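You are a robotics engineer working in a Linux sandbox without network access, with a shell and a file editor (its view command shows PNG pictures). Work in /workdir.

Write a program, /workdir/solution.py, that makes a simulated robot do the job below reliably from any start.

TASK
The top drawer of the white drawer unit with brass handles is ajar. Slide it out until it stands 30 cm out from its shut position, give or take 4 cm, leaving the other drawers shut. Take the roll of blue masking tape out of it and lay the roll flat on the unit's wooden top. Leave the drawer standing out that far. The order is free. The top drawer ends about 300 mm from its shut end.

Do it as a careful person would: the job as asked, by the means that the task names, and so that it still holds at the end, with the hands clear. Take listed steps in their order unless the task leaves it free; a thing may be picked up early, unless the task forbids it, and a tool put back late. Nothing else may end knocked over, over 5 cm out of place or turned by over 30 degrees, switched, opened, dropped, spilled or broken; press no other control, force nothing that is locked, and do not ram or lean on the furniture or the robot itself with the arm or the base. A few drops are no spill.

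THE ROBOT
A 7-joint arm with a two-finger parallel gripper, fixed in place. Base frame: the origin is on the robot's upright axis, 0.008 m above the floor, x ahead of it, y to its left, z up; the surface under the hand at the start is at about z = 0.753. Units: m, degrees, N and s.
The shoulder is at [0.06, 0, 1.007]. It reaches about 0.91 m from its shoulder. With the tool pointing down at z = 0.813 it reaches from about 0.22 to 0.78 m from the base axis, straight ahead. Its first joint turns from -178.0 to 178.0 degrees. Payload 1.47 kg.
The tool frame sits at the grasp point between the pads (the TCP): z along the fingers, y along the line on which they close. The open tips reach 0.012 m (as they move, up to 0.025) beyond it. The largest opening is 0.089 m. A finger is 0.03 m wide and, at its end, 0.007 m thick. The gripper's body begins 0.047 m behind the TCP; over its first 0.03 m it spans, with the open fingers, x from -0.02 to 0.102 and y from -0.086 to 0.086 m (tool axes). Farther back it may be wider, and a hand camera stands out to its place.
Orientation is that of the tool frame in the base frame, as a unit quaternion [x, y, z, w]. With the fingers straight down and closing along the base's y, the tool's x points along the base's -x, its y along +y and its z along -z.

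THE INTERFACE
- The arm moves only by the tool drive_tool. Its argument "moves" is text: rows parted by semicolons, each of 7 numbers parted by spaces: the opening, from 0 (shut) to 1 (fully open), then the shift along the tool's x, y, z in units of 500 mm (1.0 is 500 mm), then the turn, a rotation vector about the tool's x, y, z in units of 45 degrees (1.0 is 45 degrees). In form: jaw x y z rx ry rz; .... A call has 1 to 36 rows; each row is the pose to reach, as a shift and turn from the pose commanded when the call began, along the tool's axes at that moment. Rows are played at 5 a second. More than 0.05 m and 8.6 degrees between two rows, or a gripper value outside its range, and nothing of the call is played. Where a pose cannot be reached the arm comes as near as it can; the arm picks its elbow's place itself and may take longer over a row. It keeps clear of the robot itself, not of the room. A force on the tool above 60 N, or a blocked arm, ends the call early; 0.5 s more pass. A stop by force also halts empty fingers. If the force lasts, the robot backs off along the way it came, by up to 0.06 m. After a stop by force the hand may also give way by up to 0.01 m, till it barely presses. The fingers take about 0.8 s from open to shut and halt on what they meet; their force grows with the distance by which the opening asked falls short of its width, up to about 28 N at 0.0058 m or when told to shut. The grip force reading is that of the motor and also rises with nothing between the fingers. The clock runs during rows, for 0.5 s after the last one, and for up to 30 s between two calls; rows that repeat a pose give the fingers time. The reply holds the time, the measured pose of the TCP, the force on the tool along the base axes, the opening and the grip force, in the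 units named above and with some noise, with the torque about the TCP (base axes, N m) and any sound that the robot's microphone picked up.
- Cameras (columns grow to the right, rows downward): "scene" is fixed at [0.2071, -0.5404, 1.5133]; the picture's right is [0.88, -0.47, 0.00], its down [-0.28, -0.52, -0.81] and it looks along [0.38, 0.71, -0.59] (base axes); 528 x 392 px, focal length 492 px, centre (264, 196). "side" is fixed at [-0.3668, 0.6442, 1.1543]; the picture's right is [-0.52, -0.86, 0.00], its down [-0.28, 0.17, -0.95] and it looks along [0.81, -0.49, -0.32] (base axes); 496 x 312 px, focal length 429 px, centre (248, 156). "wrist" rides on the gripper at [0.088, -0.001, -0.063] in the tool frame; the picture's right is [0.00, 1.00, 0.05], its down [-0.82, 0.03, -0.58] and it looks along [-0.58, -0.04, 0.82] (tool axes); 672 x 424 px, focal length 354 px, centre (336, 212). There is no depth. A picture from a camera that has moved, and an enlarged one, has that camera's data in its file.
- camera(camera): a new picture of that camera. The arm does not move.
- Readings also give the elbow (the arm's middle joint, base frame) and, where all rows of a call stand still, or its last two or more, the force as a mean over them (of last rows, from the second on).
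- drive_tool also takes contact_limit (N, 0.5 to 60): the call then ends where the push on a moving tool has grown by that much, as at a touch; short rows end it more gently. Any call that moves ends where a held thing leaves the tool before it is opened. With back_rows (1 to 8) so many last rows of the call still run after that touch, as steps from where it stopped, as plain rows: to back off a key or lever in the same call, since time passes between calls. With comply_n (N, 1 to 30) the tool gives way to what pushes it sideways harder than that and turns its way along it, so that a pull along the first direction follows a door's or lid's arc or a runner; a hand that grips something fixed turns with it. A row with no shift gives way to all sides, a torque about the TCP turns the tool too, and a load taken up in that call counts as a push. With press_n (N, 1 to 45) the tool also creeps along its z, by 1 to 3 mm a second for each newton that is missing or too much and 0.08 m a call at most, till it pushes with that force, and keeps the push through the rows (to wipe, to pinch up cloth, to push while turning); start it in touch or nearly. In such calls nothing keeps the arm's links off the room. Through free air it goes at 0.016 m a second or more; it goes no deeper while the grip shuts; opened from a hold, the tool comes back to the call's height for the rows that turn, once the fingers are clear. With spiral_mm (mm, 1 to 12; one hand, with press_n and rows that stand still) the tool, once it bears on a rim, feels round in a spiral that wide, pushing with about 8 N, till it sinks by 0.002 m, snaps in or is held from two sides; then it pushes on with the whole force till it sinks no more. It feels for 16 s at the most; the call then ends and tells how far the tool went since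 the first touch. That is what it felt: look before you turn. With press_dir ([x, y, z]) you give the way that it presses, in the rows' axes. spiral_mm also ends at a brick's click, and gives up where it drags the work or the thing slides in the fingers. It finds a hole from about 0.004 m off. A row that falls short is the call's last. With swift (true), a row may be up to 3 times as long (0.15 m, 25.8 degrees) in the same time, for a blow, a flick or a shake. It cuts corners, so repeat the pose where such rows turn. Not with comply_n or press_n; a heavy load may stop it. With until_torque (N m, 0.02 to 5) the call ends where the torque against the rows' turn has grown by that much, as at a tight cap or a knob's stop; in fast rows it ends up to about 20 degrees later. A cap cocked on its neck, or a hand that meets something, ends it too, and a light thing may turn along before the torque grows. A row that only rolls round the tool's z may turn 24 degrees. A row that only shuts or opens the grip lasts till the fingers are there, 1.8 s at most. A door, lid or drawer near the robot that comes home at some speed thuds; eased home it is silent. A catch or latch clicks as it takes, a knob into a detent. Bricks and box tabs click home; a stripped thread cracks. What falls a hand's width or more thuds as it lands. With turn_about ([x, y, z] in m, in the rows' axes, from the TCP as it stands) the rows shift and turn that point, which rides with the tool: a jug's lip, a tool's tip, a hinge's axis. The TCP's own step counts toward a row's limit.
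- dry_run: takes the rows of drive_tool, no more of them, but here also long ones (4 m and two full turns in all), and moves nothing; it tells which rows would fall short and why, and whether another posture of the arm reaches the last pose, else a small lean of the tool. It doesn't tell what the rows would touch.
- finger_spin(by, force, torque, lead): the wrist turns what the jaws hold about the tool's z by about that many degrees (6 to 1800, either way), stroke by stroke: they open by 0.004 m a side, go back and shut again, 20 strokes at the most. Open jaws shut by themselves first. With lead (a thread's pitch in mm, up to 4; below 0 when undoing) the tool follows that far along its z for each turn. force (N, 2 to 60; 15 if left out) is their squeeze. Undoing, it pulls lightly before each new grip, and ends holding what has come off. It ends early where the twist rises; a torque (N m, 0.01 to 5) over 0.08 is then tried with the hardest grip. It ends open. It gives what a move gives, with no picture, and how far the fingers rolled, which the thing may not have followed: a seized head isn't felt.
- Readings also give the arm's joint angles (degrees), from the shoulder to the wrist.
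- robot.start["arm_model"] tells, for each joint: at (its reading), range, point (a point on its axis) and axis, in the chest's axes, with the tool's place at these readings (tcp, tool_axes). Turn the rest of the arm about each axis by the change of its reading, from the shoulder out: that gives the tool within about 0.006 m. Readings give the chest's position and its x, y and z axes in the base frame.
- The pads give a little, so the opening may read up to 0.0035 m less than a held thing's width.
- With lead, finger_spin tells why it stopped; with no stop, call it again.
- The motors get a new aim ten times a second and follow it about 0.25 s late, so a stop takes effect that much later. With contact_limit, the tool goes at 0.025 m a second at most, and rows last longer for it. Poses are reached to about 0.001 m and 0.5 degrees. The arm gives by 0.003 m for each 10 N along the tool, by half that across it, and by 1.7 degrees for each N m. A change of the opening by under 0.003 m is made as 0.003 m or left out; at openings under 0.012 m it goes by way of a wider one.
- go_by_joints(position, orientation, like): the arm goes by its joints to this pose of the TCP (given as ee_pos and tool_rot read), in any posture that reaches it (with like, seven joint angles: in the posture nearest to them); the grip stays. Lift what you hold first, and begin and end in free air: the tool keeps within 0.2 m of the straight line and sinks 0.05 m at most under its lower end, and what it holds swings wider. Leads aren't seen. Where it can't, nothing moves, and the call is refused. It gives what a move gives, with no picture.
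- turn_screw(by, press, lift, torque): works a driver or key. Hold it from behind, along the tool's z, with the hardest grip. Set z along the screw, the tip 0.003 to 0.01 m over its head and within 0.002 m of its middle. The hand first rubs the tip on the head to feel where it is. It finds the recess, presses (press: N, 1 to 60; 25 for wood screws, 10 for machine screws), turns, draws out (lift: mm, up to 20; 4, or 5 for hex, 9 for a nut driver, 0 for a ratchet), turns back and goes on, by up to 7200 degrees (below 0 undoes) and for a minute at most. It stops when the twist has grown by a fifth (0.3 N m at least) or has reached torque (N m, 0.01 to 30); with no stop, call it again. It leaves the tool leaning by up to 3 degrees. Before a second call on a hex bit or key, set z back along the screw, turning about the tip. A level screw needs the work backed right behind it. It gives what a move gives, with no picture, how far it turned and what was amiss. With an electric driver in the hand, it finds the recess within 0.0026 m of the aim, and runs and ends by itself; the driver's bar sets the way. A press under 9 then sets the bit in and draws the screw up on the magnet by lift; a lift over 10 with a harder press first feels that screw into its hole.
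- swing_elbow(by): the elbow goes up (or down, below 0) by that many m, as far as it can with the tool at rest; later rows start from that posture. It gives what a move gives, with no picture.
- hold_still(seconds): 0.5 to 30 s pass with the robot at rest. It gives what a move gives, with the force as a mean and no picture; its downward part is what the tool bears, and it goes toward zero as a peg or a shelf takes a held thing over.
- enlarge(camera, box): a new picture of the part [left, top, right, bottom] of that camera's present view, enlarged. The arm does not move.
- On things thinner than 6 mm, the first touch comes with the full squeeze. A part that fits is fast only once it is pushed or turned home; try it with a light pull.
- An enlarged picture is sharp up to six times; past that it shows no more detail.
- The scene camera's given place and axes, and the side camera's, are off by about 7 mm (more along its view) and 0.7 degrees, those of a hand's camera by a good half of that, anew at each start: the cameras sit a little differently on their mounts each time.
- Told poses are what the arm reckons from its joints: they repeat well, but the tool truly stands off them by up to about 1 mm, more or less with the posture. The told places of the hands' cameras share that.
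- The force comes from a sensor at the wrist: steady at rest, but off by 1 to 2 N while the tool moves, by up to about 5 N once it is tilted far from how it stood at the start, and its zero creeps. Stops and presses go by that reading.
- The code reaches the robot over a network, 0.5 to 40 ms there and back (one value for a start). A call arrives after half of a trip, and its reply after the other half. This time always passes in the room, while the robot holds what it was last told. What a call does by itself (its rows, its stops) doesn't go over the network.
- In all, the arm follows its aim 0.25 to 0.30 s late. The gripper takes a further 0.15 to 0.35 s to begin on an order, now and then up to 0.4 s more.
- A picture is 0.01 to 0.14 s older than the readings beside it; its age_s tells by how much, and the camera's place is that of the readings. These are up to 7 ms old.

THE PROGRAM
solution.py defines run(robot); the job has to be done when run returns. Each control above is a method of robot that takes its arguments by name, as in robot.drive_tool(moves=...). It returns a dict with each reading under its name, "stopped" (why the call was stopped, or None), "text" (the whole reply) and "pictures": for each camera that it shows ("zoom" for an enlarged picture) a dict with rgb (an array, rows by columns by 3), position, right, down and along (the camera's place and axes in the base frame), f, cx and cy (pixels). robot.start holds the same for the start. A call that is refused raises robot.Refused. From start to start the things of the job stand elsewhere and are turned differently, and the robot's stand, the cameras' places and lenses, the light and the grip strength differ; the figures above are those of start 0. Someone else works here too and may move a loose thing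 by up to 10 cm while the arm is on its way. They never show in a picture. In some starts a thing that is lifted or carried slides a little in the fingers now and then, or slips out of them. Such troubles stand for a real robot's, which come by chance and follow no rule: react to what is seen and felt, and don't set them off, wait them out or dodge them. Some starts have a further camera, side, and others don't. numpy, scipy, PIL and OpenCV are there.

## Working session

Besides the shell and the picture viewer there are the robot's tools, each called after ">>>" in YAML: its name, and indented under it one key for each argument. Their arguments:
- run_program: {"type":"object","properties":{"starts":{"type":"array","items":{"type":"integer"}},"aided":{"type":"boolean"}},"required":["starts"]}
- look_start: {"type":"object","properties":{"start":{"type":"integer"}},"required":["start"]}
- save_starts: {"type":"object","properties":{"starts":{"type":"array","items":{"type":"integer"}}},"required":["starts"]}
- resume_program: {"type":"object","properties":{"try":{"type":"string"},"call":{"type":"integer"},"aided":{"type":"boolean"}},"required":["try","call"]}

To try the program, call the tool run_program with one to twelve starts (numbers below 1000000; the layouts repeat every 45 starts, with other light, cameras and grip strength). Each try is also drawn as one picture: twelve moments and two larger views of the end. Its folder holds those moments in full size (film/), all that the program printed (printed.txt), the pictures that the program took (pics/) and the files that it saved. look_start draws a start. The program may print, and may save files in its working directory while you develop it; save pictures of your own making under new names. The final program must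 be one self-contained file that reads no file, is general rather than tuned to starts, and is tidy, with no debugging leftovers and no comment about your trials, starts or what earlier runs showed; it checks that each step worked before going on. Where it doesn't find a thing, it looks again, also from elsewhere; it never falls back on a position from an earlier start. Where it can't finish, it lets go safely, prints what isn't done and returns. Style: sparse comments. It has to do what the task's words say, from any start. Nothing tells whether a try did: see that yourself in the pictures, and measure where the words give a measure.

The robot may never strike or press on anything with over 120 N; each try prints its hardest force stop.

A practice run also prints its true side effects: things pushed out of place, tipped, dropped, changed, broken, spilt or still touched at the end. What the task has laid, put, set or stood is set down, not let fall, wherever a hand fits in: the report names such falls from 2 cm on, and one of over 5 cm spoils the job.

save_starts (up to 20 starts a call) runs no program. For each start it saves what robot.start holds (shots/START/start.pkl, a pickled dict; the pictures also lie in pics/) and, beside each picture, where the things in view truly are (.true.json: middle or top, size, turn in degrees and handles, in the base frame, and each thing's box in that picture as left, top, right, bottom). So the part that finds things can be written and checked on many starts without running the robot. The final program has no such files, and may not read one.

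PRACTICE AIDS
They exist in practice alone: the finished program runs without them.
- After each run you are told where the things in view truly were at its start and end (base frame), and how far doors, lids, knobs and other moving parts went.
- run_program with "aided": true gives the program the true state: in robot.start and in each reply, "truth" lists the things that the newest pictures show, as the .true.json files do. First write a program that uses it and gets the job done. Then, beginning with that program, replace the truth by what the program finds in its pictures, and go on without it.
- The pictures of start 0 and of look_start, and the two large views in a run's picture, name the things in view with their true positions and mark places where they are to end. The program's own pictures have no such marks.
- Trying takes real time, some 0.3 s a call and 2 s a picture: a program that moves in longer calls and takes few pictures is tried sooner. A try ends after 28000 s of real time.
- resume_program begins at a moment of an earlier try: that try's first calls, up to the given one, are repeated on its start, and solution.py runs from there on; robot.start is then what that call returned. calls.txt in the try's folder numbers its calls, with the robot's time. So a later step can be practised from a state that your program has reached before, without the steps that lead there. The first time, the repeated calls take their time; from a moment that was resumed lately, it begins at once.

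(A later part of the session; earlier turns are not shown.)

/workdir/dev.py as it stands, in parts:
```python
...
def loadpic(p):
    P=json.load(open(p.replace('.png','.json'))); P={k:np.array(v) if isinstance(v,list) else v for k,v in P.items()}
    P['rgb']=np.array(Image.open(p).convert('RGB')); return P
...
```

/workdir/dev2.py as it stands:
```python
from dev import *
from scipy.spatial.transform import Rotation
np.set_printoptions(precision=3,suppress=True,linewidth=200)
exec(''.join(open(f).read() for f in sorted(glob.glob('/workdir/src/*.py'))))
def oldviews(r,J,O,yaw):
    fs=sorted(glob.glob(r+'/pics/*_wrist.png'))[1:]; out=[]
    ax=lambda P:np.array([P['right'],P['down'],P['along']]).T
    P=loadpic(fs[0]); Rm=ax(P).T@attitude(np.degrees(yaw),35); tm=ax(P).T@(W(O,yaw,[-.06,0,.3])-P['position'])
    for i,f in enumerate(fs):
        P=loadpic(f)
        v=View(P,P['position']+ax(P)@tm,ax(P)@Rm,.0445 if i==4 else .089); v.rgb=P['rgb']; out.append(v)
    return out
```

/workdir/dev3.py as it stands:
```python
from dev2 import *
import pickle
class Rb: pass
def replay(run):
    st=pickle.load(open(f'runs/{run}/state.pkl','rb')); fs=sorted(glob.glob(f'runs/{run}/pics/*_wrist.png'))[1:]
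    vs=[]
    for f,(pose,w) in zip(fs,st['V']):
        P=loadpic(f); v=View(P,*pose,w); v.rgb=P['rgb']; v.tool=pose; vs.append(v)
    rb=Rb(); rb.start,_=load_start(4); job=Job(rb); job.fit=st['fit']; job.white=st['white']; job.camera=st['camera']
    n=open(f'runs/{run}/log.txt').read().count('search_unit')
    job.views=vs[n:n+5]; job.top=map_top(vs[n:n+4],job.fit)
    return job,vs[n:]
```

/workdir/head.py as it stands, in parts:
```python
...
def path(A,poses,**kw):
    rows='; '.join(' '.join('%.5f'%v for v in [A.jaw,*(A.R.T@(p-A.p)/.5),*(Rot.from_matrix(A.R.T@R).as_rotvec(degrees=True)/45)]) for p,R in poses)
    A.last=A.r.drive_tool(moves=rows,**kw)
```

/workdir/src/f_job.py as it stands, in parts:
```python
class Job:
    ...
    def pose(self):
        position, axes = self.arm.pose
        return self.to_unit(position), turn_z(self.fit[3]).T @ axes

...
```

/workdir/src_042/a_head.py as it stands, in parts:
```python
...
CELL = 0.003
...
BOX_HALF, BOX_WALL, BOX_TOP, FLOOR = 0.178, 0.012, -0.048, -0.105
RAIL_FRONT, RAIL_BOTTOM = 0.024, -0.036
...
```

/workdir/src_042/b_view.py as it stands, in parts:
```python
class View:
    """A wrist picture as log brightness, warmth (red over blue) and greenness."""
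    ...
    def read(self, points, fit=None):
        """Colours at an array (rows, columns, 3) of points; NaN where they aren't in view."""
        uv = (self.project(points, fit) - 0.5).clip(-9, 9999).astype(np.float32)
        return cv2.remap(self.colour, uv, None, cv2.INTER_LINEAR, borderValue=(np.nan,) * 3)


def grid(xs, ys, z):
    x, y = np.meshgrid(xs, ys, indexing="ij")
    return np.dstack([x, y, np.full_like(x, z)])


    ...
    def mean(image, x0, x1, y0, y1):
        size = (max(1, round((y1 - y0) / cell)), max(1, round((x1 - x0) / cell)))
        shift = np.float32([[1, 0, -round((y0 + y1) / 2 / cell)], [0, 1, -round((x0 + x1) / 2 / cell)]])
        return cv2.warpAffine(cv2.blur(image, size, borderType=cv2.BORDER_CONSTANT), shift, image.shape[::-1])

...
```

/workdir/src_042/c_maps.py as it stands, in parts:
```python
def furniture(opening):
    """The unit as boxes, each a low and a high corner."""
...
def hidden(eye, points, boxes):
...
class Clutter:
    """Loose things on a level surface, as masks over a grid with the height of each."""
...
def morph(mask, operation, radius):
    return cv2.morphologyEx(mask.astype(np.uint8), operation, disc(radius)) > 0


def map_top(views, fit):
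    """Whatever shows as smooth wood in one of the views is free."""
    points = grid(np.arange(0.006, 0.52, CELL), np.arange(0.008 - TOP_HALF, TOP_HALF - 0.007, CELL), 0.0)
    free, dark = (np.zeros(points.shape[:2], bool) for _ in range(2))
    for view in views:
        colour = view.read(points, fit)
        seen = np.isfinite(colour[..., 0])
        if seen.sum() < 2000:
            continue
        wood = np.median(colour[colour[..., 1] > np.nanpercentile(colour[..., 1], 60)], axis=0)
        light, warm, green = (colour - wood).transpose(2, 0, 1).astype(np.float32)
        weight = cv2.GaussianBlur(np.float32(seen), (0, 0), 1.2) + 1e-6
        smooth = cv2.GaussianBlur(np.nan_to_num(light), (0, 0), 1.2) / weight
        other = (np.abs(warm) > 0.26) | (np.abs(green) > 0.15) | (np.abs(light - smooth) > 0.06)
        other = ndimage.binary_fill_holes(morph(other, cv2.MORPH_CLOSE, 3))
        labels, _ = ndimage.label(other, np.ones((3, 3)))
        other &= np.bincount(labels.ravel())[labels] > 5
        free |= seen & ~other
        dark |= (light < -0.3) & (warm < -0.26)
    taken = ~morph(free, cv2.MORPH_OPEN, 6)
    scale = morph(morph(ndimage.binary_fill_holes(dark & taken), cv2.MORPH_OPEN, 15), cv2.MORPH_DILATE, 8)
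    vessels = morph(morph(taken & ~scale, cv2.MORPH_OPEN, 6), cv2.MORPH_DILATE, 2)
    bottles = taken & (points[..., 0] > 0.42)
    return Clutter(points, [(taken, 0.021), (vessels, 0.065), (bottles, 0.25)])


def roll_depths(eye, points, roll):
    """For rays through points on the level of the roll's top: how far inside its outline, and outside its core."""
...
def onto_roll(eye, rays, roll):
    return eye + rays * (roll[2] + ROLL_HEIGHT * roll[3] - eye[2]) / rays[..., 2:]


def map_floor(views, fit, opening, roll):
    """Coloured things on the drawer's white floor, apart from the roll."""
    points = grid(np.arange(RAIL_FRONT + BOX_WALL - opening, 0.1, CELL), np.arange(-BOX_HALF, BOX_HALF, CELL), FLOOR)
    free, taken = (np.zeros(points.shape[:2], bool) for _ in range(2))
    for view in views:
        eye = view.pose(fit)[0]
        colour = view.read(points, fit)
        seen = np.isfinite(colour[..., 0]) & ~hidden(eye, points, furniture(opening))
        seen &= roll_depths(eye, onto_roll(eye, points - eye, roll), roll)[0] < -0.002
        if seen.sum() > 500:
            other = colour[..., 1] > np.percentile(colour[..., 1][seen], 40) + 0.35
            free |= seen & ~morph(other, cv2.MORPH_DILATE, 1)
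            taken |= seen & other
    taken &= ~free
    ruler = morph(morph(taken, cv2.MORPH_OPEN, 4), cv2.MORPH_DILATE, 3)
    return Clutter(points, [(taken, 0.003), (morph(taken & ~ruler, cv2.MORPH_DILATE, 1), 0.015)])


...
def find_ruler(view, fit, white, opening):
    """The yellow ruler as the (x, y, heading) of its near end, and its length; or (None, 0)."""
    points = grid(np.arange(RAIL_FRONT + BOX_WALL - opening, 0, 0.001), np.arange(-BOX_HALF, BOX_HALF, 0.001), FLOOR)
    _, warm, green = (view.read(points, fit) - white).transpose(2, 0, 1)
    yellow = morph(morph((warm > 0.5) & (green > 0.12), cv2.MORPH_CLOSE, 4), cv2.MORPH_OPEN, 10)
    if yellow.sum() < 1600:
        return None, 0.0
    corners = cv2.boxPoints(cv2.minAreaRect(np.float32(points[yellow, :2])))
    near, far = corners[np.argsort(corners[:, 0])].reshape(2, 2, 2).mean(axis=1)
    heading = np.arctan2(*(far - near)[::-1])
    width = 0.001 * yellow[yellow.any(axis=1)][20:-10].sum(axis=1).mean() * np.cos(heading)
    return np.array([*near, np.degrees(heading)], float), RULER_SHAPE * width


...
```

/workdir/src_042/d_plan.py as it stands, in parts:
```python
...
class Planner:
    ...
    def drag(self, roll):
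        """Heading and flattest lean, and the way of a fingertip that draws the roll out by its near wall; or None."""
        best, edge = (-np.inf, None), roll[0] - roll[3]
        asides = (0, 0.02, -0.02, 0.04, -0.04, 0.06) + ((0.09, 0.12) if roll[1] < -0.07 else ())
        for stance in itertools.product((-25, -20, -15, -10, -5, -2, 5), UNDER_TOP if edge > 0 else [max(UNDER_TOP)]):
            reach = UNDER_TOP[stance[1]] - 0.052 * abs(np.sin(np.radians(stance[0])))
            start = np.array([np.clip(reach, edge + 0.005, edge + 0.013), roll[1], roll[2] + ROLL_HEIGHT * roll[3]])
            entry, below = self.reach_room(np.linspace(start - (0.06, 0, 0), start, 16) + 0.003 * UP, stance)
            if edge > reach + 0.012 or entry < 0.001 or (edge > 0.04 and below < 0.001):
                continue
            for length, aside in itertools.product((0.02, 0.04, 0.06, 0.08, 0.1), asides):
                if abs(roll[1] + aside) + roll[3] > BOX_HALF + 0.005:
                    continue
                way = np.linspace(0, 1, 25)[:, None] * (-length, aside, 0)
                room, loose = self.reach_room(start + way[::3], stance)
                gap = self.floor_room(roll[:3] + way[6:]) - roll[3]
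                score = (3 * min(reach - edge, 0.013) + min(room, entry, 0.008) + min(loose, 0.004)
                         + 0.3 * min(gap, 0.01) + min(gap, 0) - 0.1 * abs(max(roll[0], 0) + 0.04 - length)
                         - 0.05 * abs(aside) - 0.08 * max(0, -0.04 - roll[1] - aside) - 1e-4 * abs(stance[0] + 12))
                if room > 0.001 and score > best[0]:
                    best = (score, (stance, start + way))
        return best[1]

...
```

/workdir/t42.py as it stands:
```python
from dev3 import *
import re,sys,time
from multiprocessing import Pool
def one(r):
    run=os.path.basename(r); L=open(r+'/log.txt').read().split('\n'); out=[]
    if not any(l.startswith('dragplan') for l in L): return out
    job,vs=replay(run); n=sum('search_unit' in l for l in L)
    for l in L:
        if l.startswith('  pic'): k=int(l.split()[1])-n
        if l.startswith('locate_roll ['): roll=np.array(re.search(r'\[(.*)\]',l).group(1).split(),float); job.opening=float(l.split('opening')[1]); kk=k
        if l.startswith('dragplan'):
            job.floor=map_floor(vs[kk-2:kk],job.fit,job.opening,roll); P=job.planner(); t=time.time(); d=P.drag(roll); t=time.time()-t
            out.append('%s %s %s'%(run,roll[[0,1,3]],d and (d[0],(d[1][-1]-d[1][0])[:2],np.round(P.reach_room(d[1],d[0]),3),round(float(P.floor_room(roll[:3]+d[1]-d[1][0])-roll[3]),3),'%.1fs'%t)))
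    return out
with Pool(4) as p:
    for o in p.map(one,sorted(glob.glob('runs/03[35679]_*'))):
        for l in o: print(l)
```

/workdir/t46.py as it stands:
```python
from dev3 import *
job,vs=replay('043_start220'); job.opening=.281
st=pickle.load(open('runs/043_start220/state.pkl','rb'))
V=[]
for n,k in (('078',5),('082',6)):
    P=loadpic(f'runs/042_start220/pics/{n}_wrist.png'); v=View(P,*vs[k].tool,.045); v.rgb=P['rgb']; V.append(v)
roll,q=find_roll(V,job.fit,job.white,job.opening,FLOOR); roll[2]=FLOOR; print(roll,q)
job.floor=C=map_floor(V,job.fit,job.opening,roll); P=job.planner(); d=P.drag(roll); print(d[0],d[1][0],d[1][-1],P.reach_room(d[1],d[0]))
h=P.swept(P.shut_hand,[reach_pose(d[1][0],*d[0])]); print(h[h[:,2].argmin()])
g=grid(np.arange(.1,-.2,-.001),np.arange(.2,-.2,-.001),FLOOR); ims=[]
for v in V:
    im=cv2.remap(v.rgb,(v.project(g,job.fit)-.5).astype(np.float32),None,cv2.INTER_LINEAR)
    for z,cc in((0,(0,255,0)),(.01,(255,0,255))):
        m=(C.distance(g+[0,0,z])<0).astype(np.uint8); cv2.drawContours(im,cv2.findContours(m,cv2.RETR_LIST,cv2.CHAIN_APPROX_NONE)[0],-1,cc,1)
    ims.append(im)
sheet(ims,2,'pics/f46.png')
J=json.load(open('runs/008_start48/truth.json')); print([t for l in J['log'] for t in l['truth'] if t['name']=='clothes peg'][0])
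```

View /workdir/pics/f46.png

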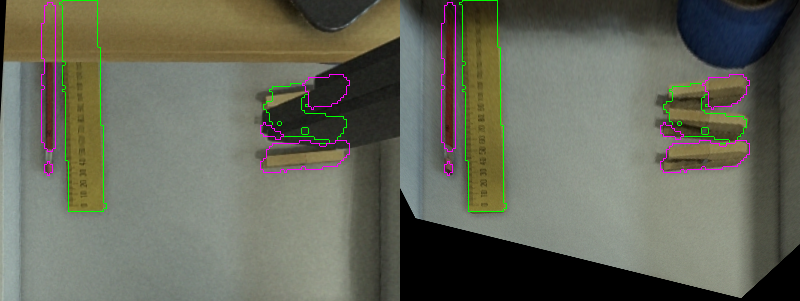

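```bash
cd /workdir && python t42.py | sed 's/array//g' > /tmp/old_drags.txt; python - <<'E'
p='src/c_maps.py'; s=open(p).read()
s=s.replace('''    free, taken = (np.zeros(points.shape[:2], bool) for _ in range(2))
    for view in views:
        eye = view.pose(fit)[0]''','''    free, taken, yellow = (np.zeros(points.shape[:2], bool) for _ in range(3))
    for view in views:
        eye = view.pose(fit)[0]''')
s=s.replace('''            other = colour[..., 1] > np.percentile(colour[..., 1][seen], 40) + 0.35
            free |= seen & ~morph(other, cv2.MORPH_DILATE, 1)
            taken |= seen & other
    taken &= ~free
    ruler = morph(morph(taken, cv2.MORPH_OPEN, 4), cv2.MORPH_DILATE, 3)
    return Clutter(points, [(taken, 0.003), (morph(taken & ~ruler, cv2.MORPH_DILATE, 1), 0.015)])''','''            _, warm, green = (colour - np.percentile(colour[seen], 40, axis=0)).transpose(2, 0, 1)
            free |= seen & ~morph(warm > 0.35, cv2.MORPH_DILATE, 1)
            taken |= seen & (warm > 0.35)
            yellow |= seen & (green > 0.12)
    taken &= ~free
    patches, count = ndimage.label(morph(taken, cv2.MORPH_OPEN, 4))
    ruler = np.r_[0, ndimage.mean(yellow, patches, np.arange(count) + 1)][patches] > 0.6
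    tall = morph(taken & ~morph(ruler, cv2.MORPH_DILATE, 3), cv2.MORPH_DILATE, 1)
    return Clutter(points, [(taken, 0.003), (tall, 0.018)])''')
open(p,'w').write(s)
E
cat > t47.py <<'E'
from dev3 import *
import re,sys,time
from multiprocessing import Pool
def stats(views,fit,opening,roll):
    points = grid(np.arange(RAIL_FRONT + BOX_WALL - opening, 0.1, CELL), np.arange(-BOX_HALF, BOX_HALF, CELL), FLOOR)
    free, taken = (np.zeros(points.shape[:2], bool) for _ in range(2)); G=np.full(free.shape,-1.)
    for view in views:
        eye = view.pose(fit)[0]
        colour = view.read(points, fit)
        seen = np.isfinite(colour[..., 0]) & ~hidden(eye, points, furniture(opening))
        seen &= roll_depths(eye, onto_roll(eye, points - eye, roll), roll)[0] < -0.002
        if seen.sum() > 500:
            _, warm, green = (colour - np.percentile(colour[seen], 40, axis=0)).transpose(2, 0, 1)
            free |= seen & ~morph(warm > 0.35, cv2.MORPH_DILATE, 1)
            taken |= seen & (warm > 0.35)
            G=np.where(seen,np.fmax(G,green),G)
    taken&=~free
    patches, count = ndimage.label(morph(taken, cv2.MORPH_OPEN, 4))
    return [(int((patches==k).sum()),np.round(points[patches==k].mean(0)[:2],2).tolist(),round(float(np.median(G[patches==k])),2)) for k in range(1,count+1)]
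def one(r):
    run=os.path.basename(r); out=[]
    if not os.path.exists(r+'/log.txt'): return out
    L=open(r+'/log.txt').read().split('\n')
    job,vs=replay(run); n=sum('search_unit' in l for l in L)
    for l in L:
        if l.startswith('  pic'): k=int(l.split()[1])-n
        if l.startswith('locate_roll ['):
            roll=np.array(re.search(r'\[(.*)\]',l).group(1).split(),float); job.opening=float(l.split('opening')[1])
            if roll[2]<-.05: out.append(stats(vs[k-2:k],job.fit,job.opening,roll))
    return [run+' '+str(out[:3])]
with Pool(4) as p:
    for o in p.map(one,sorted(glob.glob('runs/029_*')+glob.glob('runs/03[035679]_*')+glob.glob('runs/04[013]_*'))):
        for l in o: print(l)
job,vs=replay('043_start220'); V=[]
for n,k in (('078',5),('082',6)):
    P=loadpic(f'runs/042_start220/pics/{n}_wrist.png'); V.append(View(P,*vs[k].tool,.045))
print(stats(V,job.fit,.281,np.array([.091,-.132,-.105,.054])))
E
python t47.py
```

```text
029_start10 [[(790, [-0.01, 0.08], 0.31)], [(1015, [-0.04, 0.08], 0.31)], [(817, [-0.07, 0.08], 0.31)]]
029_start11 [[(1099, [-0.03, 0.08], 0.35)], [(1195, [-0.09, 0.08], 0.35)]]
029_start16 [[(794, [-0.01, 0.09], 0.34)], [(1056, [-0.05, 0.08], 0.35)], [(1088, [-0.04, 0.08], 0.34)]]
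029_start45 [[(1067, [-0.02, 0.07], 0.28)], [(1065, [-0.02, 0.06], 0.28)], [(1069, [-0.02, 0.07], 0.29)]]
029_start47 [[(590, [-0.01, 0.08], 0.3)]]
029_start5 [[(1023, [-0.09, 0.08], 0.32)]]
029_start52 [[(642, [-0.02, 0.11], 0.37)]]
029_start53 [[(1232, [-0.08, 0.12], 0.33)], [(1208, [-0.11, 0.12], 0.33)]]
029_start58 [[(1300, [-0.06, 0.12], 0.28)]]
029_start59 [[(1001, [-0.11, 0.1], 0.3)], [(999, [-0.11, 0.1], 0.3)], [(997, [-0.1, 0.1], 0.3)]]
029_start60 [[(1224, [-0.08, 0.07], 0.29)]]
029_start63 [[(995, [-0.03, 0.06], 0.35)], [(1088, [-0.06, 0.07], 0.35)]]
030_start45 [[(924, [0.0, 0.05], 0.29)], [(1071, [-0.02, 0.07], 0.28)], [(1072, [-0.02, 0.06], 0.28)]]
030_start48 [[(1177, [-0.05, 0.11], 0.29)], [(1230, [-0.05, 0.11], 0.28)], [(1228, [-0.05, 0.11], 0.29)]]
030_start51 [[(626, [-0.0, 0.08], 0.41)]]
030_start59 [[(1002, [-0.11, 0.1], 0.3)], [(995, [-0.11, 0.1], 0.3)], [(1028, [-0.1, 0.1], 0.3)]]
030_start64 [[(885, [-0.01, 0.09], 0.29), (57, [-0.05, -0.08], 0.1)], [(1123, [-0.04, 0.1], 0.29)], [(900, [-0.07, 0.1], 0.29)]]
030_start65 [[(1138, [-0.04, 0.08], 0.39)], [(1145, [-0.04, 0.08], 0.38)]]
030_start66 [[(1071, [-0.04, 0.05], 0.23)], [(1097, [-0.09, 0.06], 0.23)], [(1028, [-0.1, 0.05], 0.21)]]
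030_start71 [[(659, [0.01, 0.11], 0.32)], [(703, [0.0, 0.11], 0.32)], [(703, [0.0, 0.11], 0.32)]]
030_start90 [[(865, [0.0, 0.05], 0.28)], [(1041, [-0.01, 0.06], 0.28)], [(1040, [-0.02, 0.06], 0.28)]]
030_start99 [[(887, [0.0, 0.04], 0.33), (57, [-0.04, -0.13], 0.03), (178, [-0.03, -0.08], 0.04), (66, [-0.01, -0.12], 0.03)], [(1084, [-0.02, 0.05], 0.33)], [(1092, [-0.02, 0.05], 0.32)]]
033_start122 [[(900, [-0.01, 0.11], 0.44)], [(871, [-0.01, 0.11], 0.44)], [(613, [-0.04, 0.11], 0.45)]]
033_start32 [[(885, [-0.0, 0.11], 0.28), (144, [-0.02, -0.09], 0.04)], [(890, [-0.0, 0.11], 0.27)], [(571, [-0.04, 0.1], 0.27)]]
033_start77 [[(934, [-0.01, 0.11], 0.41)], [(902, [-0.01, 0.11], 0.43)], [(600, [-0.04, 0.11], 0.45)]]
035_start104 [[(982, [-0.11, 0.1], 0.3)]]
035_start109 [[(929, [-0.01, 0.09], 0.27), (57, [-0.08, -0.11], 0.08), (122, [-0.04, -0.09], 0.08)], [(1219, [-0.05, 0.09], 0.27)], [(958, [-0.07, 0.09], 0.27)]]
035_start110 [[(1146, [-0.04, 0.08], 0.28)], [(1181, [-0.05, 0.08], 0.28)], [(1180, [-0.05, 0.08], 0.27)]]
035_start111 [[(1165, [-0.04, 0.05], 0.31)], [(1188, [-0.08, 0.05], 0.31)], [(1189, [-0.08, 0.05], 0.3)]]
035_start135 [[(907, [0.0, 0.05], 0.36)], [(1098, [-0.02, 0.06], 0.36)], [(1091, [-0.02, 0.06], 0.35)]]
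035_start138 [[(1181, [-0.04, 0.11], 0.31)], [(1237, [-0.05, 0.11], 0.31)], [(1235, [-0.05, 0.11], 0.31)]]
035_start144 [[(863, [0.0, 0.04], 0.37), (57, [-0.04, -0.12], 0.08), (158, [-0.03, -0.08], 0.08), (57, [-0.01, -0.11], 0.08)], [(1072, [-0.02, 0.05], 0.36)], [(1078, [-0.02, 0.05], 0.35)]]
035_start167 [[(901, [-0.01, 0.12], 0.28)], [(871, [-0.01, 0.12], 0.26)], [(587, [-0.04, 0.12], 0.26)]]
035_start81 [[(1152, [-0.06, 0.06], 0.26)], [(1110, [-0.1, 0.06], 0.26)]]
035_start83 [[(858, [-0.01, 0.06], 0.32)], [(857, [-0.0, 0.06], 0.33)], [(872, [-0.01, 0.05], 0.32)]]
036_start111 [[(1162, [-0.04, 0.05], 0.31)], [(1196, [-0.08, 0.05], 0.31)]]
036_start128 [[(861, [-0.01, 0.05], 0.37)], [(867, [-0.01, 0.05], 0.38)], [(621, [-0.04, 0.04], 0.38)]]
036_start154 [[(905, [-0.01, 0.1], 0.4)], [(1151, [-0.04, 0.1], 0.4)], [(933, [-0.07, 0.1], 0.38)]]
036_start155 [[(1133, [-0.04, 0.09], 0.41)], [(1194, [-0.05, 0.08], 0.41)], [(957, [-0.08, 0.09], 0.4)]]
036_start180 [[(891, [0.0, 0.05], 0.27)], [(1074, [-0.02, 0.07], 0.27)], [(1063, [-0.02, 0.06], 0.27)]]
036_start183 [[(1205, [-0.05, 0.11], 0.37)], [(1240, [-0.05, 0.11], 0.37)], [(1227, [-0.05, 0.11], 0.38)]]
036_start212 [[(898, [-0.0, 0.11], 0.39), (150, [-0.02, -0.09], 0.12)], [(911, [-0.0, 0.11], 0.4), (66, [-0.04, -0.13], 0.11)], [(904, [-0.01, 0.11], 0.39)]]
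036_start83 [[(864, [-0.01, 0.05], 0.33)], [(865, [-0.01, 0.05], 0.33)]]
037_start138 [[(1182, [-0.04, 0.11], 0.31)], [(1235, [-0.05, 0.11], 0.31)], [(1240, [-0.05, 0.11], 0.31)]]
037_start180 [[(910, [0.0, 0.05], 0.27)], [(1065, [-0.02, 0.07], 0.27)], [(1078, [-0.02, 0.06], 0.27)]]
037_start212 [[(885, [-0.0, 0.11], 0.4), (232, [-0.01, -0.11], 0.12)], [(898, [-0.0, 0.11], 0.39)], [(904, [-0.01, 0.11], 0.39)]]
037_start77 [[(969, [-0.01, 0.11], 0.41), (57, [-0.04, -0.08], 0.07)], [(896, [-0.01, 0.11], 0.42)]]
039_start40 [[(920, [-0.01, 0.12], 0.37), (147, [-0.05, -0.12], 0.05), (177, [-0.02, -0.09], 0.05), (66, [-0.0, -0.13], 0.05)]]
040_start130 [[(941, [-0.01, 0.12], 0.43), (174, [-0.02, -0.08], 0.08), (84, [-0.0, -0.12], 0.07)], [(937, [-0.01, 0.12], 0.42), (336, [-0.04, -0.1], 0.08)], [(931, [-0.01, 0.12], 0.42)]]
040_start40 [[(920, [-0.01, 0.12], 0.37), (153, [-0.05, -0.13], 0.05), (141, [-0.03, -0.09], 0.05), (66, [-0.0, -0.13], 0.05)], [(921, [-0.01, 0.12], 0.36), (154, [-0.05, -0.13], 0.05), (174, [-0.02, -0.09], 0.05), (57, [-0.0, -0.12], 0.05)], [(913, [-0.01, 0.12], 0.37), (134, [-0.05, -0.12], 0.05)]]
040_start85 [[(930, [-0.01, 0.12], 0.29), (292, [-0.03, -0.1], 0.09), (84, [-0.0, -0.12], 0.09)], [(939, [-0.01, 0.12], 0.28), (356, [-0.03, -0.1], 0.1)], [(921, [-0.01, 0.12], 0.28), (84, [-0.04, -0.13], 0.09)]]
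041_start175 [[(921, [-0.01, 0.12], 0.34), (350, [-0.04, -0.1], 0.08), (93, [-0.0, -0.12], 0.07)], [(929, [-0.01, 0.12], 0.33), (380, [-0.04, -0.1], 0.08), (88, [-0.0, -0.12], 0.07)], [(921, [-0.01, 0.12], 0.33), (144, [-0.05, -0.12], 0.08)]]
041_start228 [[(1198, [-0.05, 0.11], 0.3)], [(1242, [-0.05, 0.11], 0.3)]]
041_start234 [[(809, [0.0, 0.04], 0.31), (286, [-0.03, -0.1], 0.13), (84, [-0.0, -0.12], 0.13)], [(1029, [-0.02, 0.05], 0.31)], [(1025, [-0.02, 0.05], 0.31), (261, [-0.07, -0.1], 0.14)]]
041_start257 [[(894, [-0.0, 0.11], 0.33)]]
043_start220 [[(917, [-0.01, 0.12], 0.25), (98, [-0.03, -0.09], 0.1)], [(905, [-0.01, 0.12], 0.25), (66, [-0.04, -0.12], 0.09), (115, [-0.03, -0.08], 0.1)], [(917, [-0.01, 0.12], 0.24), (97, [-0.04, -0.09], 0.1)]]
[(864, [-0.0, 0.12], 0.24), (66, [-0.03, -0.12], 0.09), (132, [-0.01, -0.09], 0.09)]
```

```bash
cd /workdir && cp src_042/c_maps.py src/c_maps.py && python - <<'E'
p='src/c_maps.py'; s=open(p).read()
s=s.replace('''def map_top(views, fit):''','''def largest(mask):
    labels, _ = ndimage.label(mask)
    return mask & (labels == np.bincount(labels[mask], minlength=1).argmax())


def map_top(views, fit):''')
s=s.replace("ruler = morph(morph(taken, cv2.MORPH_OPEN, 4), cv2.MORPH_DILATE, 3)","ruler = morph(largest(morph(taken, cv2.MORPH_OPEN, 4)), cv2.MORPH_DILATE, 3)")
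s=s.replace("cv2.MORPH_DILATE, 1), 0.015)])","cv2.MORPH_DILATE, 1), 0.018)])")
s=s.replace("yellow = morph(morph((warm > 0.5) & (green > 0.12), cv2.MORPH_CLOSE, 4), cv2.MORPH_OPEN, 10)","yellow = largest(morph(morph((warm > 0.5) & (green > 0.12), cv2.MORPH_CLOSE, 4), cv2.MORPH_OPEN, 10))")
open(p,'w').write(s)
p='src/d_plan.py'; s=open(p).read()
s=s.replace("+ min(room, entry, 0.008) + min(loose, 0.004)\n","+ min(room, entry, 0.008) + min(loose, 8 * loose, 0.004)\n")
open(p,'w').write(s)
E
python t42.py | sed 's/array//g' > /tmp/new_drags.txt; diff <(sed "s/, '[0-9.]*s')//" /tmp/old_drags.txt) <(sed "s/, '[0-9.]*s')//" /tmp/new_drags.txt); wc -l /tmp/new_drags.txt; python t46.py; cat t43.py; python t43.py
```

```text
6,12c6,12
< 033_start77 [0.035 0.017 0.057] ((-10, 79), ([-0.08,  0.  ]), ([0.02 , 0.061]), 0.018
< 035_start109 [ 0.038 -0.017  0.058] ((-10, 79), ([-0.08,  0.  ]), ([0.074, 0.043]), 0.017
< 035_start110 [ 0.023 -0.11   0.056] ((-10, 79), ([-0.06,  0.09]), ([0.027, 0.031]), 0.02
< 035_start111 [ 0.    -0.067  0.057] ((-10, 79), ([-0.04,  0.02]), ([0.071, 0.052]), 0.029
< 035_start135 [ 0.072 -0.083  0.058] ((-10, 79), ([-0.1 ,  0.04]), ([0.048, 0.014]), 0.007
< 035_start138 [ 0.126 -0.012  0.053] ((-2, 79), ([-0.1,  0. ]), ([0.019, 0.013]), 0.049
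< 035_start138 [ 0.048 -0.014  0.053] ((-10, 79), ([-0.08,  0.  ]), ([0.055, 0.037]), 0.019
---
> 033_start77 [0.035 0.017 0.057] ((-10, 79), ([-0.08,  0.  ]), ([0.02 , 0.058]), 0.018
> 035_start109 [ 0.038 -0.017  0.058] ((-10, 79), ([-0.08,  0.  ]), ([0.074, 0.042]), 0.017
> 035_start110 [ 0.023 -0.11   0.056] ((-10, 79), ([-0.06,  0.09]), ([0.027, 0.029]), 0.02
> 035_start111 [ 0.    -0.067  0.057] ((-10, 79), ([-0.04,  0.02]), ([0.071, 0.049]), 0.029
> 035_start135 [ 0.072 -0.083  0.058] ((-10, 79), ([-0.1 ,  0.04]), ([0.048, 0.012]), 0.007
> 035_start138 [ 0.126 -0.012  0.053] ((-2, 79), ([-0.1,  0. ]), ([0.019, 0.011]), 0.049
> 035_start138 [ 0.048 -0.014  0.053] ((-10, 79), ([-0.08,  0.  ]), ([0.055, 0.036]), 0.019
16,27c16,27
< 035_start83 [ 0.015 -0.097  0.057] ((-10, 79), ([-0.02,  0.06]), ([0.04 , 0.019]), 0.006
< 035_start83 [-0.003 -0.038  0.057] ((-10, 79), ([-0.02,  0.  ]), ([0.053, 0.021]), -0.004
< 035_start83 [-0.022 -0.037  0.058] ((-25, 79), ([-0.02,  0.  ]), ([0.041, 0.021]), -0.016
< 036_start128 [ 0.017 -0.097  0.057] ((-10, 79), ([-0.02,  0.06]), ([0.04 , 0.021]), 0.009
< 036_start154 [ 0.046 -0.012  0.059] ((-10, 79), ([-0.08,  0.  ]), ([0.064, 0.043]), 0.022
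< 036_start155 [ 0.02  -0.113  0.057] ((-10, 79), ([-0.06,  0.06]), ([0.025, 0.02 ]), 0.009
< 036_start180 [ 0.075 -0.082  0.059] ((-10, 79), ([-0.1 ,  0.04]), ([0.043, 0.014]), 0.009
< 036_start180 [ 0.032 -0.068  0.059] ((-10, 79), ([-0.06,  0.02]), ([0.069, 0.027]), 0.012
< 036_start180 [ 0.088 -0.085  0.059] ((-10, 76), ([-0.1 ,  0.04]), ([0.035, 0.005]), 0.019
< 036_start180 [ 0.028 -0.061  0.059] ((-10, 79), ([-0.06,  0.  ]), ([0.076, 0.019]), 0.006
< 036_start183 [ 0.129 -0.013  0.054] ((-2, 79), ([-0.1,  0. ]), ([0.018, 0.013]), 0.048
< 036_start183 [ 0.027 -0.013  0.053] ((-10, 79), ([-0.06,  0.  ]), ([0.063, 0.036]), 0.017
---
> 035_start83 [ 0.015 -0.097  0.057] ((-10, 79), ([-0.02,  0.06]), ([0.04 , 0.017]), 0.006
> 035_start83 [-0.003 -0.038  0.057] ((-10, 79), ([-0.02,  0.  ]), ([0.053, 0.018]), -0.004
> 035_start83 [-0.022 -0.037  0.058] ((-25, 79), ([-0.02,  0.  ]), ([0.041, 0.02 ]), -0.016
> 036_start128 [ 0.017 -0.097  0.057] ((-10, 79), ([-0.02,  0.06]), ([0.04 , 0.018]), 0.009
> 036_start154 [ 0.046 -0.012  0.059] ((-10, 79), ([-0.08,  0.  ]), ([0.064, 0.042]), 0.022
> 036_start155 [ 0.02  -0.113  0.057] ((-10, 79), ([-0.06,  0.06]), ([0.025, 0.017]), 0.009
> 036_start180 [ 0.075 -0.082  0.059] ((-10, 79), ([-0.1 ,  0.04]), ([0.043, 0.011]), 0.009
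> 036_start180 [ 0.032 -0.068  0.059] ((-10, 79), ([-0.06,  0.02]), ([0.069, 0.025]), 0.012
> 036_start180 [ 0.088 -0.085  0.059] ((-10, 74), ([-0.1 ,  0.04]), ([0.037, 0.005]), 0.019
> 036_start180 [ 0.028 -0.061  0.059] ((-10, 79), ([-0.06,  0.  ]), ([0.076, 0.016]), 0.006
> 036_start183 [ 0.129 -0.013  0.054] ((-2, 79), ([-0.1,  0. ]), ([0.018, 0.011]), 0.048
> 036_start183 [ 0.027 -0.013  0.053] ((-10, 79), ([-0.06,  0.  ]), ([0.063, 0.035]), 0.017
31,34c31,34
< 036_start83 [ 0.014 -0.097  0.057] ((-10, 79), ([-0.02,  0.06]), ([0.04 , 0.019]), 0.008
< 037_start138 [ 0.125 -0.012  0.053] ((-2, 79), ([-0.1,  0. ]), ([0.019, 0.013]), 0.049
< 037_start138 [ 0.027 -0.013  0.053] ((-10, 79), ([-0.06,  0.  ]), ([0.063, 0.037]), 0.019
< 037_start180 [ 0.075 -0.083  0.059] ((-10, 79), ([-0.1 ,  0.04]), ([0.043, 0.014]), 0.009
---
> 036_start83 [ 0.014 -0.097  0.057] ((-10, 79), ([-0.02,  0.06]), ([0.04 , 0.017]), 0.008
> 037_start138 [ 0.125 -0.012  0.053] ((-2, 79), ([-0.1,  0. ]), ([0.019, 0.011]), 0.049
> 037_start138 [ 0.027 -0.013  0.053] ((-10, 79), ([-0.06,  0.  ]), ([0.063, 0.036]), 0.019
> 037_start180 [ 0.075 -0.083  0.059] ((-10, 79), ([-0.1 ,  0.04]), ([0.043, 0.011]), 0.009
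38 /tmp/new_drags.txt
[ 0.091 -0.132 -0.105  0.054] 0.878672577802744
(-10, 72) [ 0.044 -0.132 -0.081] [ 0.024 -0.042 -0.081] (np.float64(0.003174251923781655), np.float64(-0.0003020795650995299))
[-0.058 -0.092 -0.087]
{'name': 'clothes peg', 'centre': [0.334, 0.226, 0.683], 'size': [0.077, 0.01, 0.006], 'yaw': -81.0, 'tilt': 0, 'foot_top_z': [0.68, 0.686]}
from dev3 import *
import time
job,vs=replay('039_start40'); job.opening=.296
roll=np.array([0.152,-0.121,-0.105,0.056])
job.floor=map_floor(vs[5:7],job.fit,job.opening,roll); P=job.planner()
for x in (.14,.125,.11,.095,.08,.065):
    r=np.r_[x,roll[1:]]; t=time.time(); d=P.drag(r); print(x,d and (d[0],(d[1][-1]-d[1][0])[:2],np.round(P.reach_room(d[1],d[0]),3),round(float(P.floor_room(r[:3]+d[1]-d[1][0])-r[3]),3)),'%.1fs'%(time.time()-t))
ruler,L=find_ruler(vs[5],job.fit,job.white,job.opening); print(ruler,L)
print(np.array(raking(roll,ruler,L)))
for l in (.288,.3,L,.335):
    ru=ruler+((L-l)/2,0,0); ways=P.ruler_ways(raking(roll,ru,l))
    print(l,[(np.round(w[0][0][0]-ru[0],3).item(),int(np.sign(w[0][1][0,0])),round(float(P.room(P.swept(P.open_hand,w))),3)) for w in ways], job.arm.rehearse(map(job.to_base,[shifted(ways[0][0],.2*UP),*ways[0]]),np.array([45,-45,-46,145,-20,54,-33.])))
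0.14 None 0.2s
0.125 None 0.2s
0.11 None 0.2s
0.095 ((-2, 72), array([-0.04,  0.09]), array([0.007, 0.   ]), 0.008) 2.0s
0.08 ((-10, 70), array([-0.02,  0.09]), array([0.009, 0.004]), 0.007) 2.6s
0.065 ((-10, 79), array([-0.02,  0.12]), array([0.017, 0.009]), -0.005) 3.2s
[-0.125  0.11   2.386] 0.33520913842320443
[[ -0.125   0.11    2.386]
 [ -0.139   0.036 -12.   ]
 [ -0.128   0.001 -12.   ]
 [ -0.199   0.008 -12.   ]
 [ -0.193   0.039 -12.   ]
 [ -0.122   0.024 -12.   ]
 [ -0.129  -0.007 -12.   ]
 [ -0.2     0.001 -12.   ]
 [ -0.193   0.031 -12.   ]
 [ -0.125   0.11    2.386]]
0.288 [(0.015, -1, 0.003)] [ 131.573  -49.145 -129.15   120.615  -61.404   41.909  -95.021]
0.3 [(0.02, -1, 0.003), (0.025, -1, 0.003), (0.015, -1, 0.003)] [ 131.659  -49.051 -129.183  120.737  -61.385   41.821  -94.9  ]
0.33520913842320443 [(0.055, -1, 0.003), (0.06, -1, 0.003), (0.05, -1, 0.003), (0.045, -1, 0.003), (0.065, -1, 0.001), (0.04, -1, 0.002)] [ 131.172  -50.955 -128.809  117.796  -61.38    43.577  -96.901]
0.335 [(0.055, -1, 0.003), (0.06, -1, 0.003), (0.05, -1, 0.003), (0.045, -1, 0.003), (0.04, -1, 0.003)] [ 131.168  -50.966 -128.807  117.78   -61.38    43.587  -96.914]
```

```bash
cd /workdir && awk 'length>120' src/*.py; cat src/*.py trace.py > solution.py
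```

```text
(no output)
```

>>> run_program:
  starts: [220,310,355,400]

```text
start 220: the program ran to its end; ended at 263 s after 112 calls; force stops 0; side effects: none; picture: runs/046_start220/film.png
truly, at the start (base frame, m): top drawer middle [0.64, -0.221, 0.683], slid to 0.06 (shut 0.0, open 0.475); top of the drawer unit top [0.737, -0.311, 0.777], turned -133.0 degrees; kitchen scale tare button middle [0.493, -0.304, 0.796], slid to -0.0 (shut 0.0, open 0.002); kitchen scale middle [0.583, -0.255, 0.786], turned -94.0 degrees; weighing cup middle [0.702, -0.1, 0.802], turned -133.0 degrees
truly, at the end (base frame, m): top drawer middle [0.473, -0.065, 0.683], slid to 0.2881 (shut 0.0, open 0.475); masking tape middle [0.631, -0.426, 0.788], turned -88.0 degrees; top of the drawer unit top [0.737, -0.311, 0.777], turned -133.0 degrees; weighing cup middle [0.702, -0.1, 0.802], turned -133.0 degrees; clothes peg's jaw middle [0.405, -0.147, 0.681], turned to -0.0 degrees (shut 0.0, open 14.0); clothes peg middle [0.409, -0.142, 0.674], turned -128.0 degrees; clothes peg's jaw middle [0.426, -0.167, 0.681], turned to -0.0 degrees (shut 0.0, open 14.0); kitchen scale middle [0.583, -0.255, 0.786], turned -94.0 degrees; clothes peg's jaw middle [0.449, -0.188, 0.681], turned to -0.0 degrees (shut 0.0, open 14.0); kitchen scale tare button middle [0.493, -0.304, 0.796], slid to -0.0 (shut 0.0, open 0.002); clothes peg middle [0.453, -0.182, 0.674], turned -125.0 degrees; pencil middle [0.631, -0.007, 0.675], turned -43.0 degrees; ruler middle [0.643, -0.06, 0.672], turned -41.0 degrees
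truly, parts that move: top drawer slides from 0 (shut) to 475 (open) mm: 60 at the start, 59.1 to 291.3 on the way, 288.1 at the end; kitchen scale tare button slides from 0 (shut) to 2 (open) mm: -0 at the start, -0 to -0 on the way, -0 at the end; dial turns from 0 (shut) to 355 (open) degrees: 0 at the start, 0 to 0 on the way, 0 at the end; curing box lid turns from 0 (shut) to 105 (open) degrees: -0 at the start, -0 to -0 on the way, -0 at the end; turntable platter turns from 0 (shut) to 360 (open) degrees: 0 at the start, 0 to 0 on the way, 0 at the end; clothes peg's jaw turns from 0 (shut) to 14 (open) degrees: -0 at the start, -0 to -0 on the way, -0 at the end; clothes peg's jaw turns from 0 (shut) to 14 (open) degrees: -0 at the start, -0 to -0 on the way, -0 at the end; clothes peg's jaw turns from 0 (shut) to 14 (open) degrees: -0 at the start, -0 to -0 on the way, -0 at the end
Done: the roll lies on the top and the drawer stands 29 cm out.

start 310: the program ran to its end; ended at 320 s after 153 calls; force stops 0; side effects: none; picture: runs/046_start310/film.png
truly, at the start (base frame, m): top drawer middle [0.64, -0.221, 0.683], slid to 0.06 (shut 0.0, open 0.475); top of the drawer unit top [0.737, -0.311, 0.777], turned -133.0 degrees; kitchen scale tare button middle [0.493, -0.304, 0.796], slid to -0.0 (shut 0.0, open 0.002); kitchen scale middle [0.583, -0.255, 0.786], turned -94.0 degrees; turntable switch middle [0.276, -0.449, 0.778], turned to -7.0 degrees (shut -7.0, open 7.0); turntable platter middle [0.355, -0.523, 0.794], turned to 0.0 degrees (shut 0.0, open 360.0); display turntable middle [0.352, -0.52, 0.774], turned -133.0 degrees; weighing cup middle [0.702, -0.1, 0.802], turned -133.0 degrees
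truly, at the end (base frame, m): top drawer middle [0.468, -0.06, 0.683], slid to 0.295 (shut 0.0, open 0.475); top of the drawer unit top [0.737, -0.311, 0.777], turned -133.0 degrees; clothes peg's jaw middle [0.4, -0.142, 0.681], turned to -0.0 degrees (shut 0.0, open 14.0); weighing cup middle [0.702, -0.1, 0.802], turned -133.0 degrees; clothes peg middle [0.404, -0.137, 0.674], turned -128.0 degrees; clothes peg's jaw middle [0.421, -0.162, 0.681], turned to -0.0 degrees (shut 0.0, open 14.0); kitchen scale middle [0.583, -0.255, 0.786], turned -94.0 degrees; clothes peg's jaw middle [0.444, -0.183, 0.681], turned to -0.0 degrees (shut 0.0, open 14.0); kitchen scale tare button middle [0.493, -0.304, 0.796], slid to -0.0 (shut 0.0, open 0.002); clothes peg middle [0.448, -0.178, 0.674], turned -125.0 degrees; pencil middle [0.625, -0.002, 0.675], turned -43.0 degrees; ruler middle [0.638, -0.056, 0.672], turned -41.0 degrees
truly, parts that move: top drawer slides from 0 (shut) to 475 (open) mm: 60 at the start, 59.8 to 297.1 on the way, 295 at the end; kitchen scale tare button slides from 0 (shut) to 2 (open) mm: -0 at the start, -0 to -0 on the way, -0 at the end; turntable switch turns from -7 (shut) to 7 (open) degrees: -7 at the start, -7 to -7 on the way, -7 at the end; turntable platter turns from 0 (shut) to 360 (open) degrees: 0 at the start, 0 to 0 on the way, 0 at the end; dial turns from 0 (shut) to 355 (open) degrees: 0 at the start, 0 to 0 on the way, 0 at the end; curing box lid turns from 0 (shut) to 105 (open) degrees: -0 at the start, -0 to -0 on the way, -0 at the end; clothes peg's jaw turns from 0 (shut) to 14 (open) degrees: -0 at the start, -0 to -0 on the way, -0 at the end; clothes peg's jaw turns from 0 (shut) to 14 (open) degrees: -0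 at the start, -0 to -0 on the way, -0 at the end
Stopped: there is no room to work with the ruler, which is needed to reach the roll
Not done: the roll of tape doesn't lie flat on the unit's top.

start 355: the program ran to its end; ended at 286 s after 123 calls; force stops 0; side effects: none; picture: runs/046_start355/film.png
truly, at the start (base frame, m): top drawer middle [0.64, -0.221, 0.683], slid to 0.06 (shut 0.0, open 0.475); top of the drawer unit top [0.737, -0.311, 0.777], turned -133.0 degrees; kitchen scale tare button middle [0.493, -0.304, 0.796], slid to -0.0 (shut 0.0, open 0.002); kitchen scale middle [0.583, -0.255, 0.786], turned -94.0 degrees; weighing cup middle [0.702, -0.1, 0.802], turned -133.0 degrees; model grit tub lid middle [0.819, -0.251, 0.831], turned -148.0 degrees; turntable switch middle [0.276, -0.449, 0.778], turned to -7.0 degrees (shut -7.0, open 7.0); model grit tub middle [0.821, -0.254, 0.804], turned -148.0 degrees
truly, at the end (base frame, m): top drawer middle [0.469, -0.061, 0.683], slid to 0.2945 (shut 0.0, open 0.475); masking tape middle [0.63, -0.427, 0.788], turned -91.0 degrees; top of the drawer unit top [0.737, -0.311, 0.777], turned -133.0 degrees; clothes peg's jaw middle [0.4, -0.142, 0.681], turned to -0.0 degrees (shut 0.0, open 14.0); weighing cup middle [0.702, -0.1, 0.802], turned -133.0 degrees; clothes peg middle [0.404, -0.137, 0.674], turned -128.0 degrees; clothes peg's jaw middle [0.421, -0.162, 0.681], turned to -0.0 degrees (shut 0.0, open 14.0); clothes peg middle [0.426, -0.158, 0.674], turned -137.0 degrees; kitchen scale middle [0.583, -0.255, 0.786], turned -94.0 degrees; clothes peg's jaw middle [0.444, -0.184, 0.681], turned to -0.0 degrees (shut 0.0, open 14.0); kitchen scale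 tare button middle [0.493, -0.304, 0.796], slid to -0.0 (shut 0.0, open 0.002); clothes peg middle [0.448, -0.178, 0.674], turned -125.0 degrees; pencil middle [0.626, -0.002, 0.675], turned -43.0 degrees; ruler middle [0.636, -0.055, 0.672], turned -41.0 degrees
truly, parts that move: top drawer slides from 0 (shut) to 475 (open) mm: 60 at the start, 59.9 to 297.2 on the way, 294.5 at the end; kitchen scale tare button slides from 0 (shut) to 2 (open) mm: -0 at the start, -0 to -0 on the way, -0 at the end; turntable switch turns from -7 (shut) to 7 (open) degrees: -7 at the start, -7 to -7 on the way, -7 at the end; dial turns from 0 (shut) to 355 (open) degrees: -0 at the start, -0 to -0 on the way, -0 at the end; curing box lid turns from 0 (shut) to 105 (open) degrees: -0 at the start, -0 to -0 on the way, -0 at the end; turntable platter turns from 0 (shut) to 360 (open) degrees: 0 at the start, 0 to 0 on the way, 0 at the end; clothes peg's jaw turns from 0 (shut) to 14 (open) degrees: -0 at the start, -0 to -0 on the way, -0 at the end; clothes peg's jaw turns from 0 (shut) to 14 (open) degrees: -0 at the start, -0 to -0 on the way, -0 at the end
The roll didn't arrive in the fingers; looking again.
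Done: the roll lies on the top and the drawer stands 30 cm out.

start 400: the program ran to its end; ended at 314 s after 131 calls; force stops 0; side effects: none; picture: runs/046_start400/film.png
truly, at the start (base frame, m): top drawer middle [0.64, -0.221, 0.683], slid to 0.06 (shut 0.0, open 0.475); top of the drawer unit top [0.737, -0.312, 0.777], turned -133.0 degrees; kitchen scale tare button middle [0.493, -0.304, 0.796], slid to -0.0 (shut 0.0, open 0.002); kitchen scale middle [0.583, -0.255, 0.786], turned -94.0 degrees; weighing cup middle [0.702, -0.1, 0.802], turned -133.0 degrees
truly, at the end (base frame, m): top drawer middle [0.468, -0.06, 0.683], slid to 0.2956 (shut 0.0, open 0.475); masking tape middle [0.63, -0.429, 0.788], turned -142.0 degrees; top of the drawer unit top [0.737, -0.312, 0.777], turned -133.0 degrees; clothes peg's jaw middle [0.398, -0.141, 0.681], turned to -0.0 degrees (shut 0.0, open 14.0); weighing cup middle [0.702, -0.1, 0.802], turned -133.0 degrees; clothes peg's jaw middle [0.412, -0.155, 0.681], turned to -0.0 degrees (shut 0.0, open 14.0); clothes peg's jaw middle [0.422, -0.156, 0.681], turned to -0.0 degrees (shut 0.0, open 14.0); clothes peg middle [0.402, -0.136, 0.674], turned -124.0 degrees; clothes peg middle [0.414, -0.149, 0.674], turned -112.0 degrees; clothes peg middle [0.424, -0.15, 0.674], turned -112.0 degrees; kitchen scale middle [0.583, -0.255, 0.786], turned -94.0 degrees; kitchen scale tare button middle [0.493, -0.304, 0.796], slid to -0.0 (shut 0.0, open 0.002); pencil middle [0.625, -0.001, 0.675], turned -43.0 degrees; ruler middle [0.638, -0.055, 0.672], turned -41.0 degrees
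truly, parts that move: top drawer slides from 0 (shut) to 475 (open) mm: 60 at the start, 59.3 to 297.1 on the way, 295.6 at the end; kitchen scale tare button slides from 0 (shut) to 2 (open) mm: -0 at the start, -0 to -0 on the way, -0 at the end; dial turns from 0 (shut) to 355 (open) degrees: 0 at the start, 0 to 0 on the way, 0 at the end; curing box lid turns from 0 (shut) to 105 (open) degrees: -0 at the start, -0 to -0 on the way, -0 at the end; turntable platter turns from 0 (shut) to 360 (open) degrees: 0 at the start, 0 to 0 on the way, 0 at the end; clothes peg's jaw turns from 0 (shut) to 14 (open) degrees: -0 at the start, -0 to -0 on the way, -0 at the end; clothes peg's jaw turns from 0 (shut) to 14 (open) degrees: -0 at the start, -0 to -0 on the way, -0 at the end; clothes peg's jaw turns from 0 (shut) to 14 (open) degrees: -0 at the start, -0 to -0 on the way, -0 at the end
The roll wasn't gripped where it had been seen; looking again.
Done: the roll lies on the top and the drawer stands 30 cm out.
```

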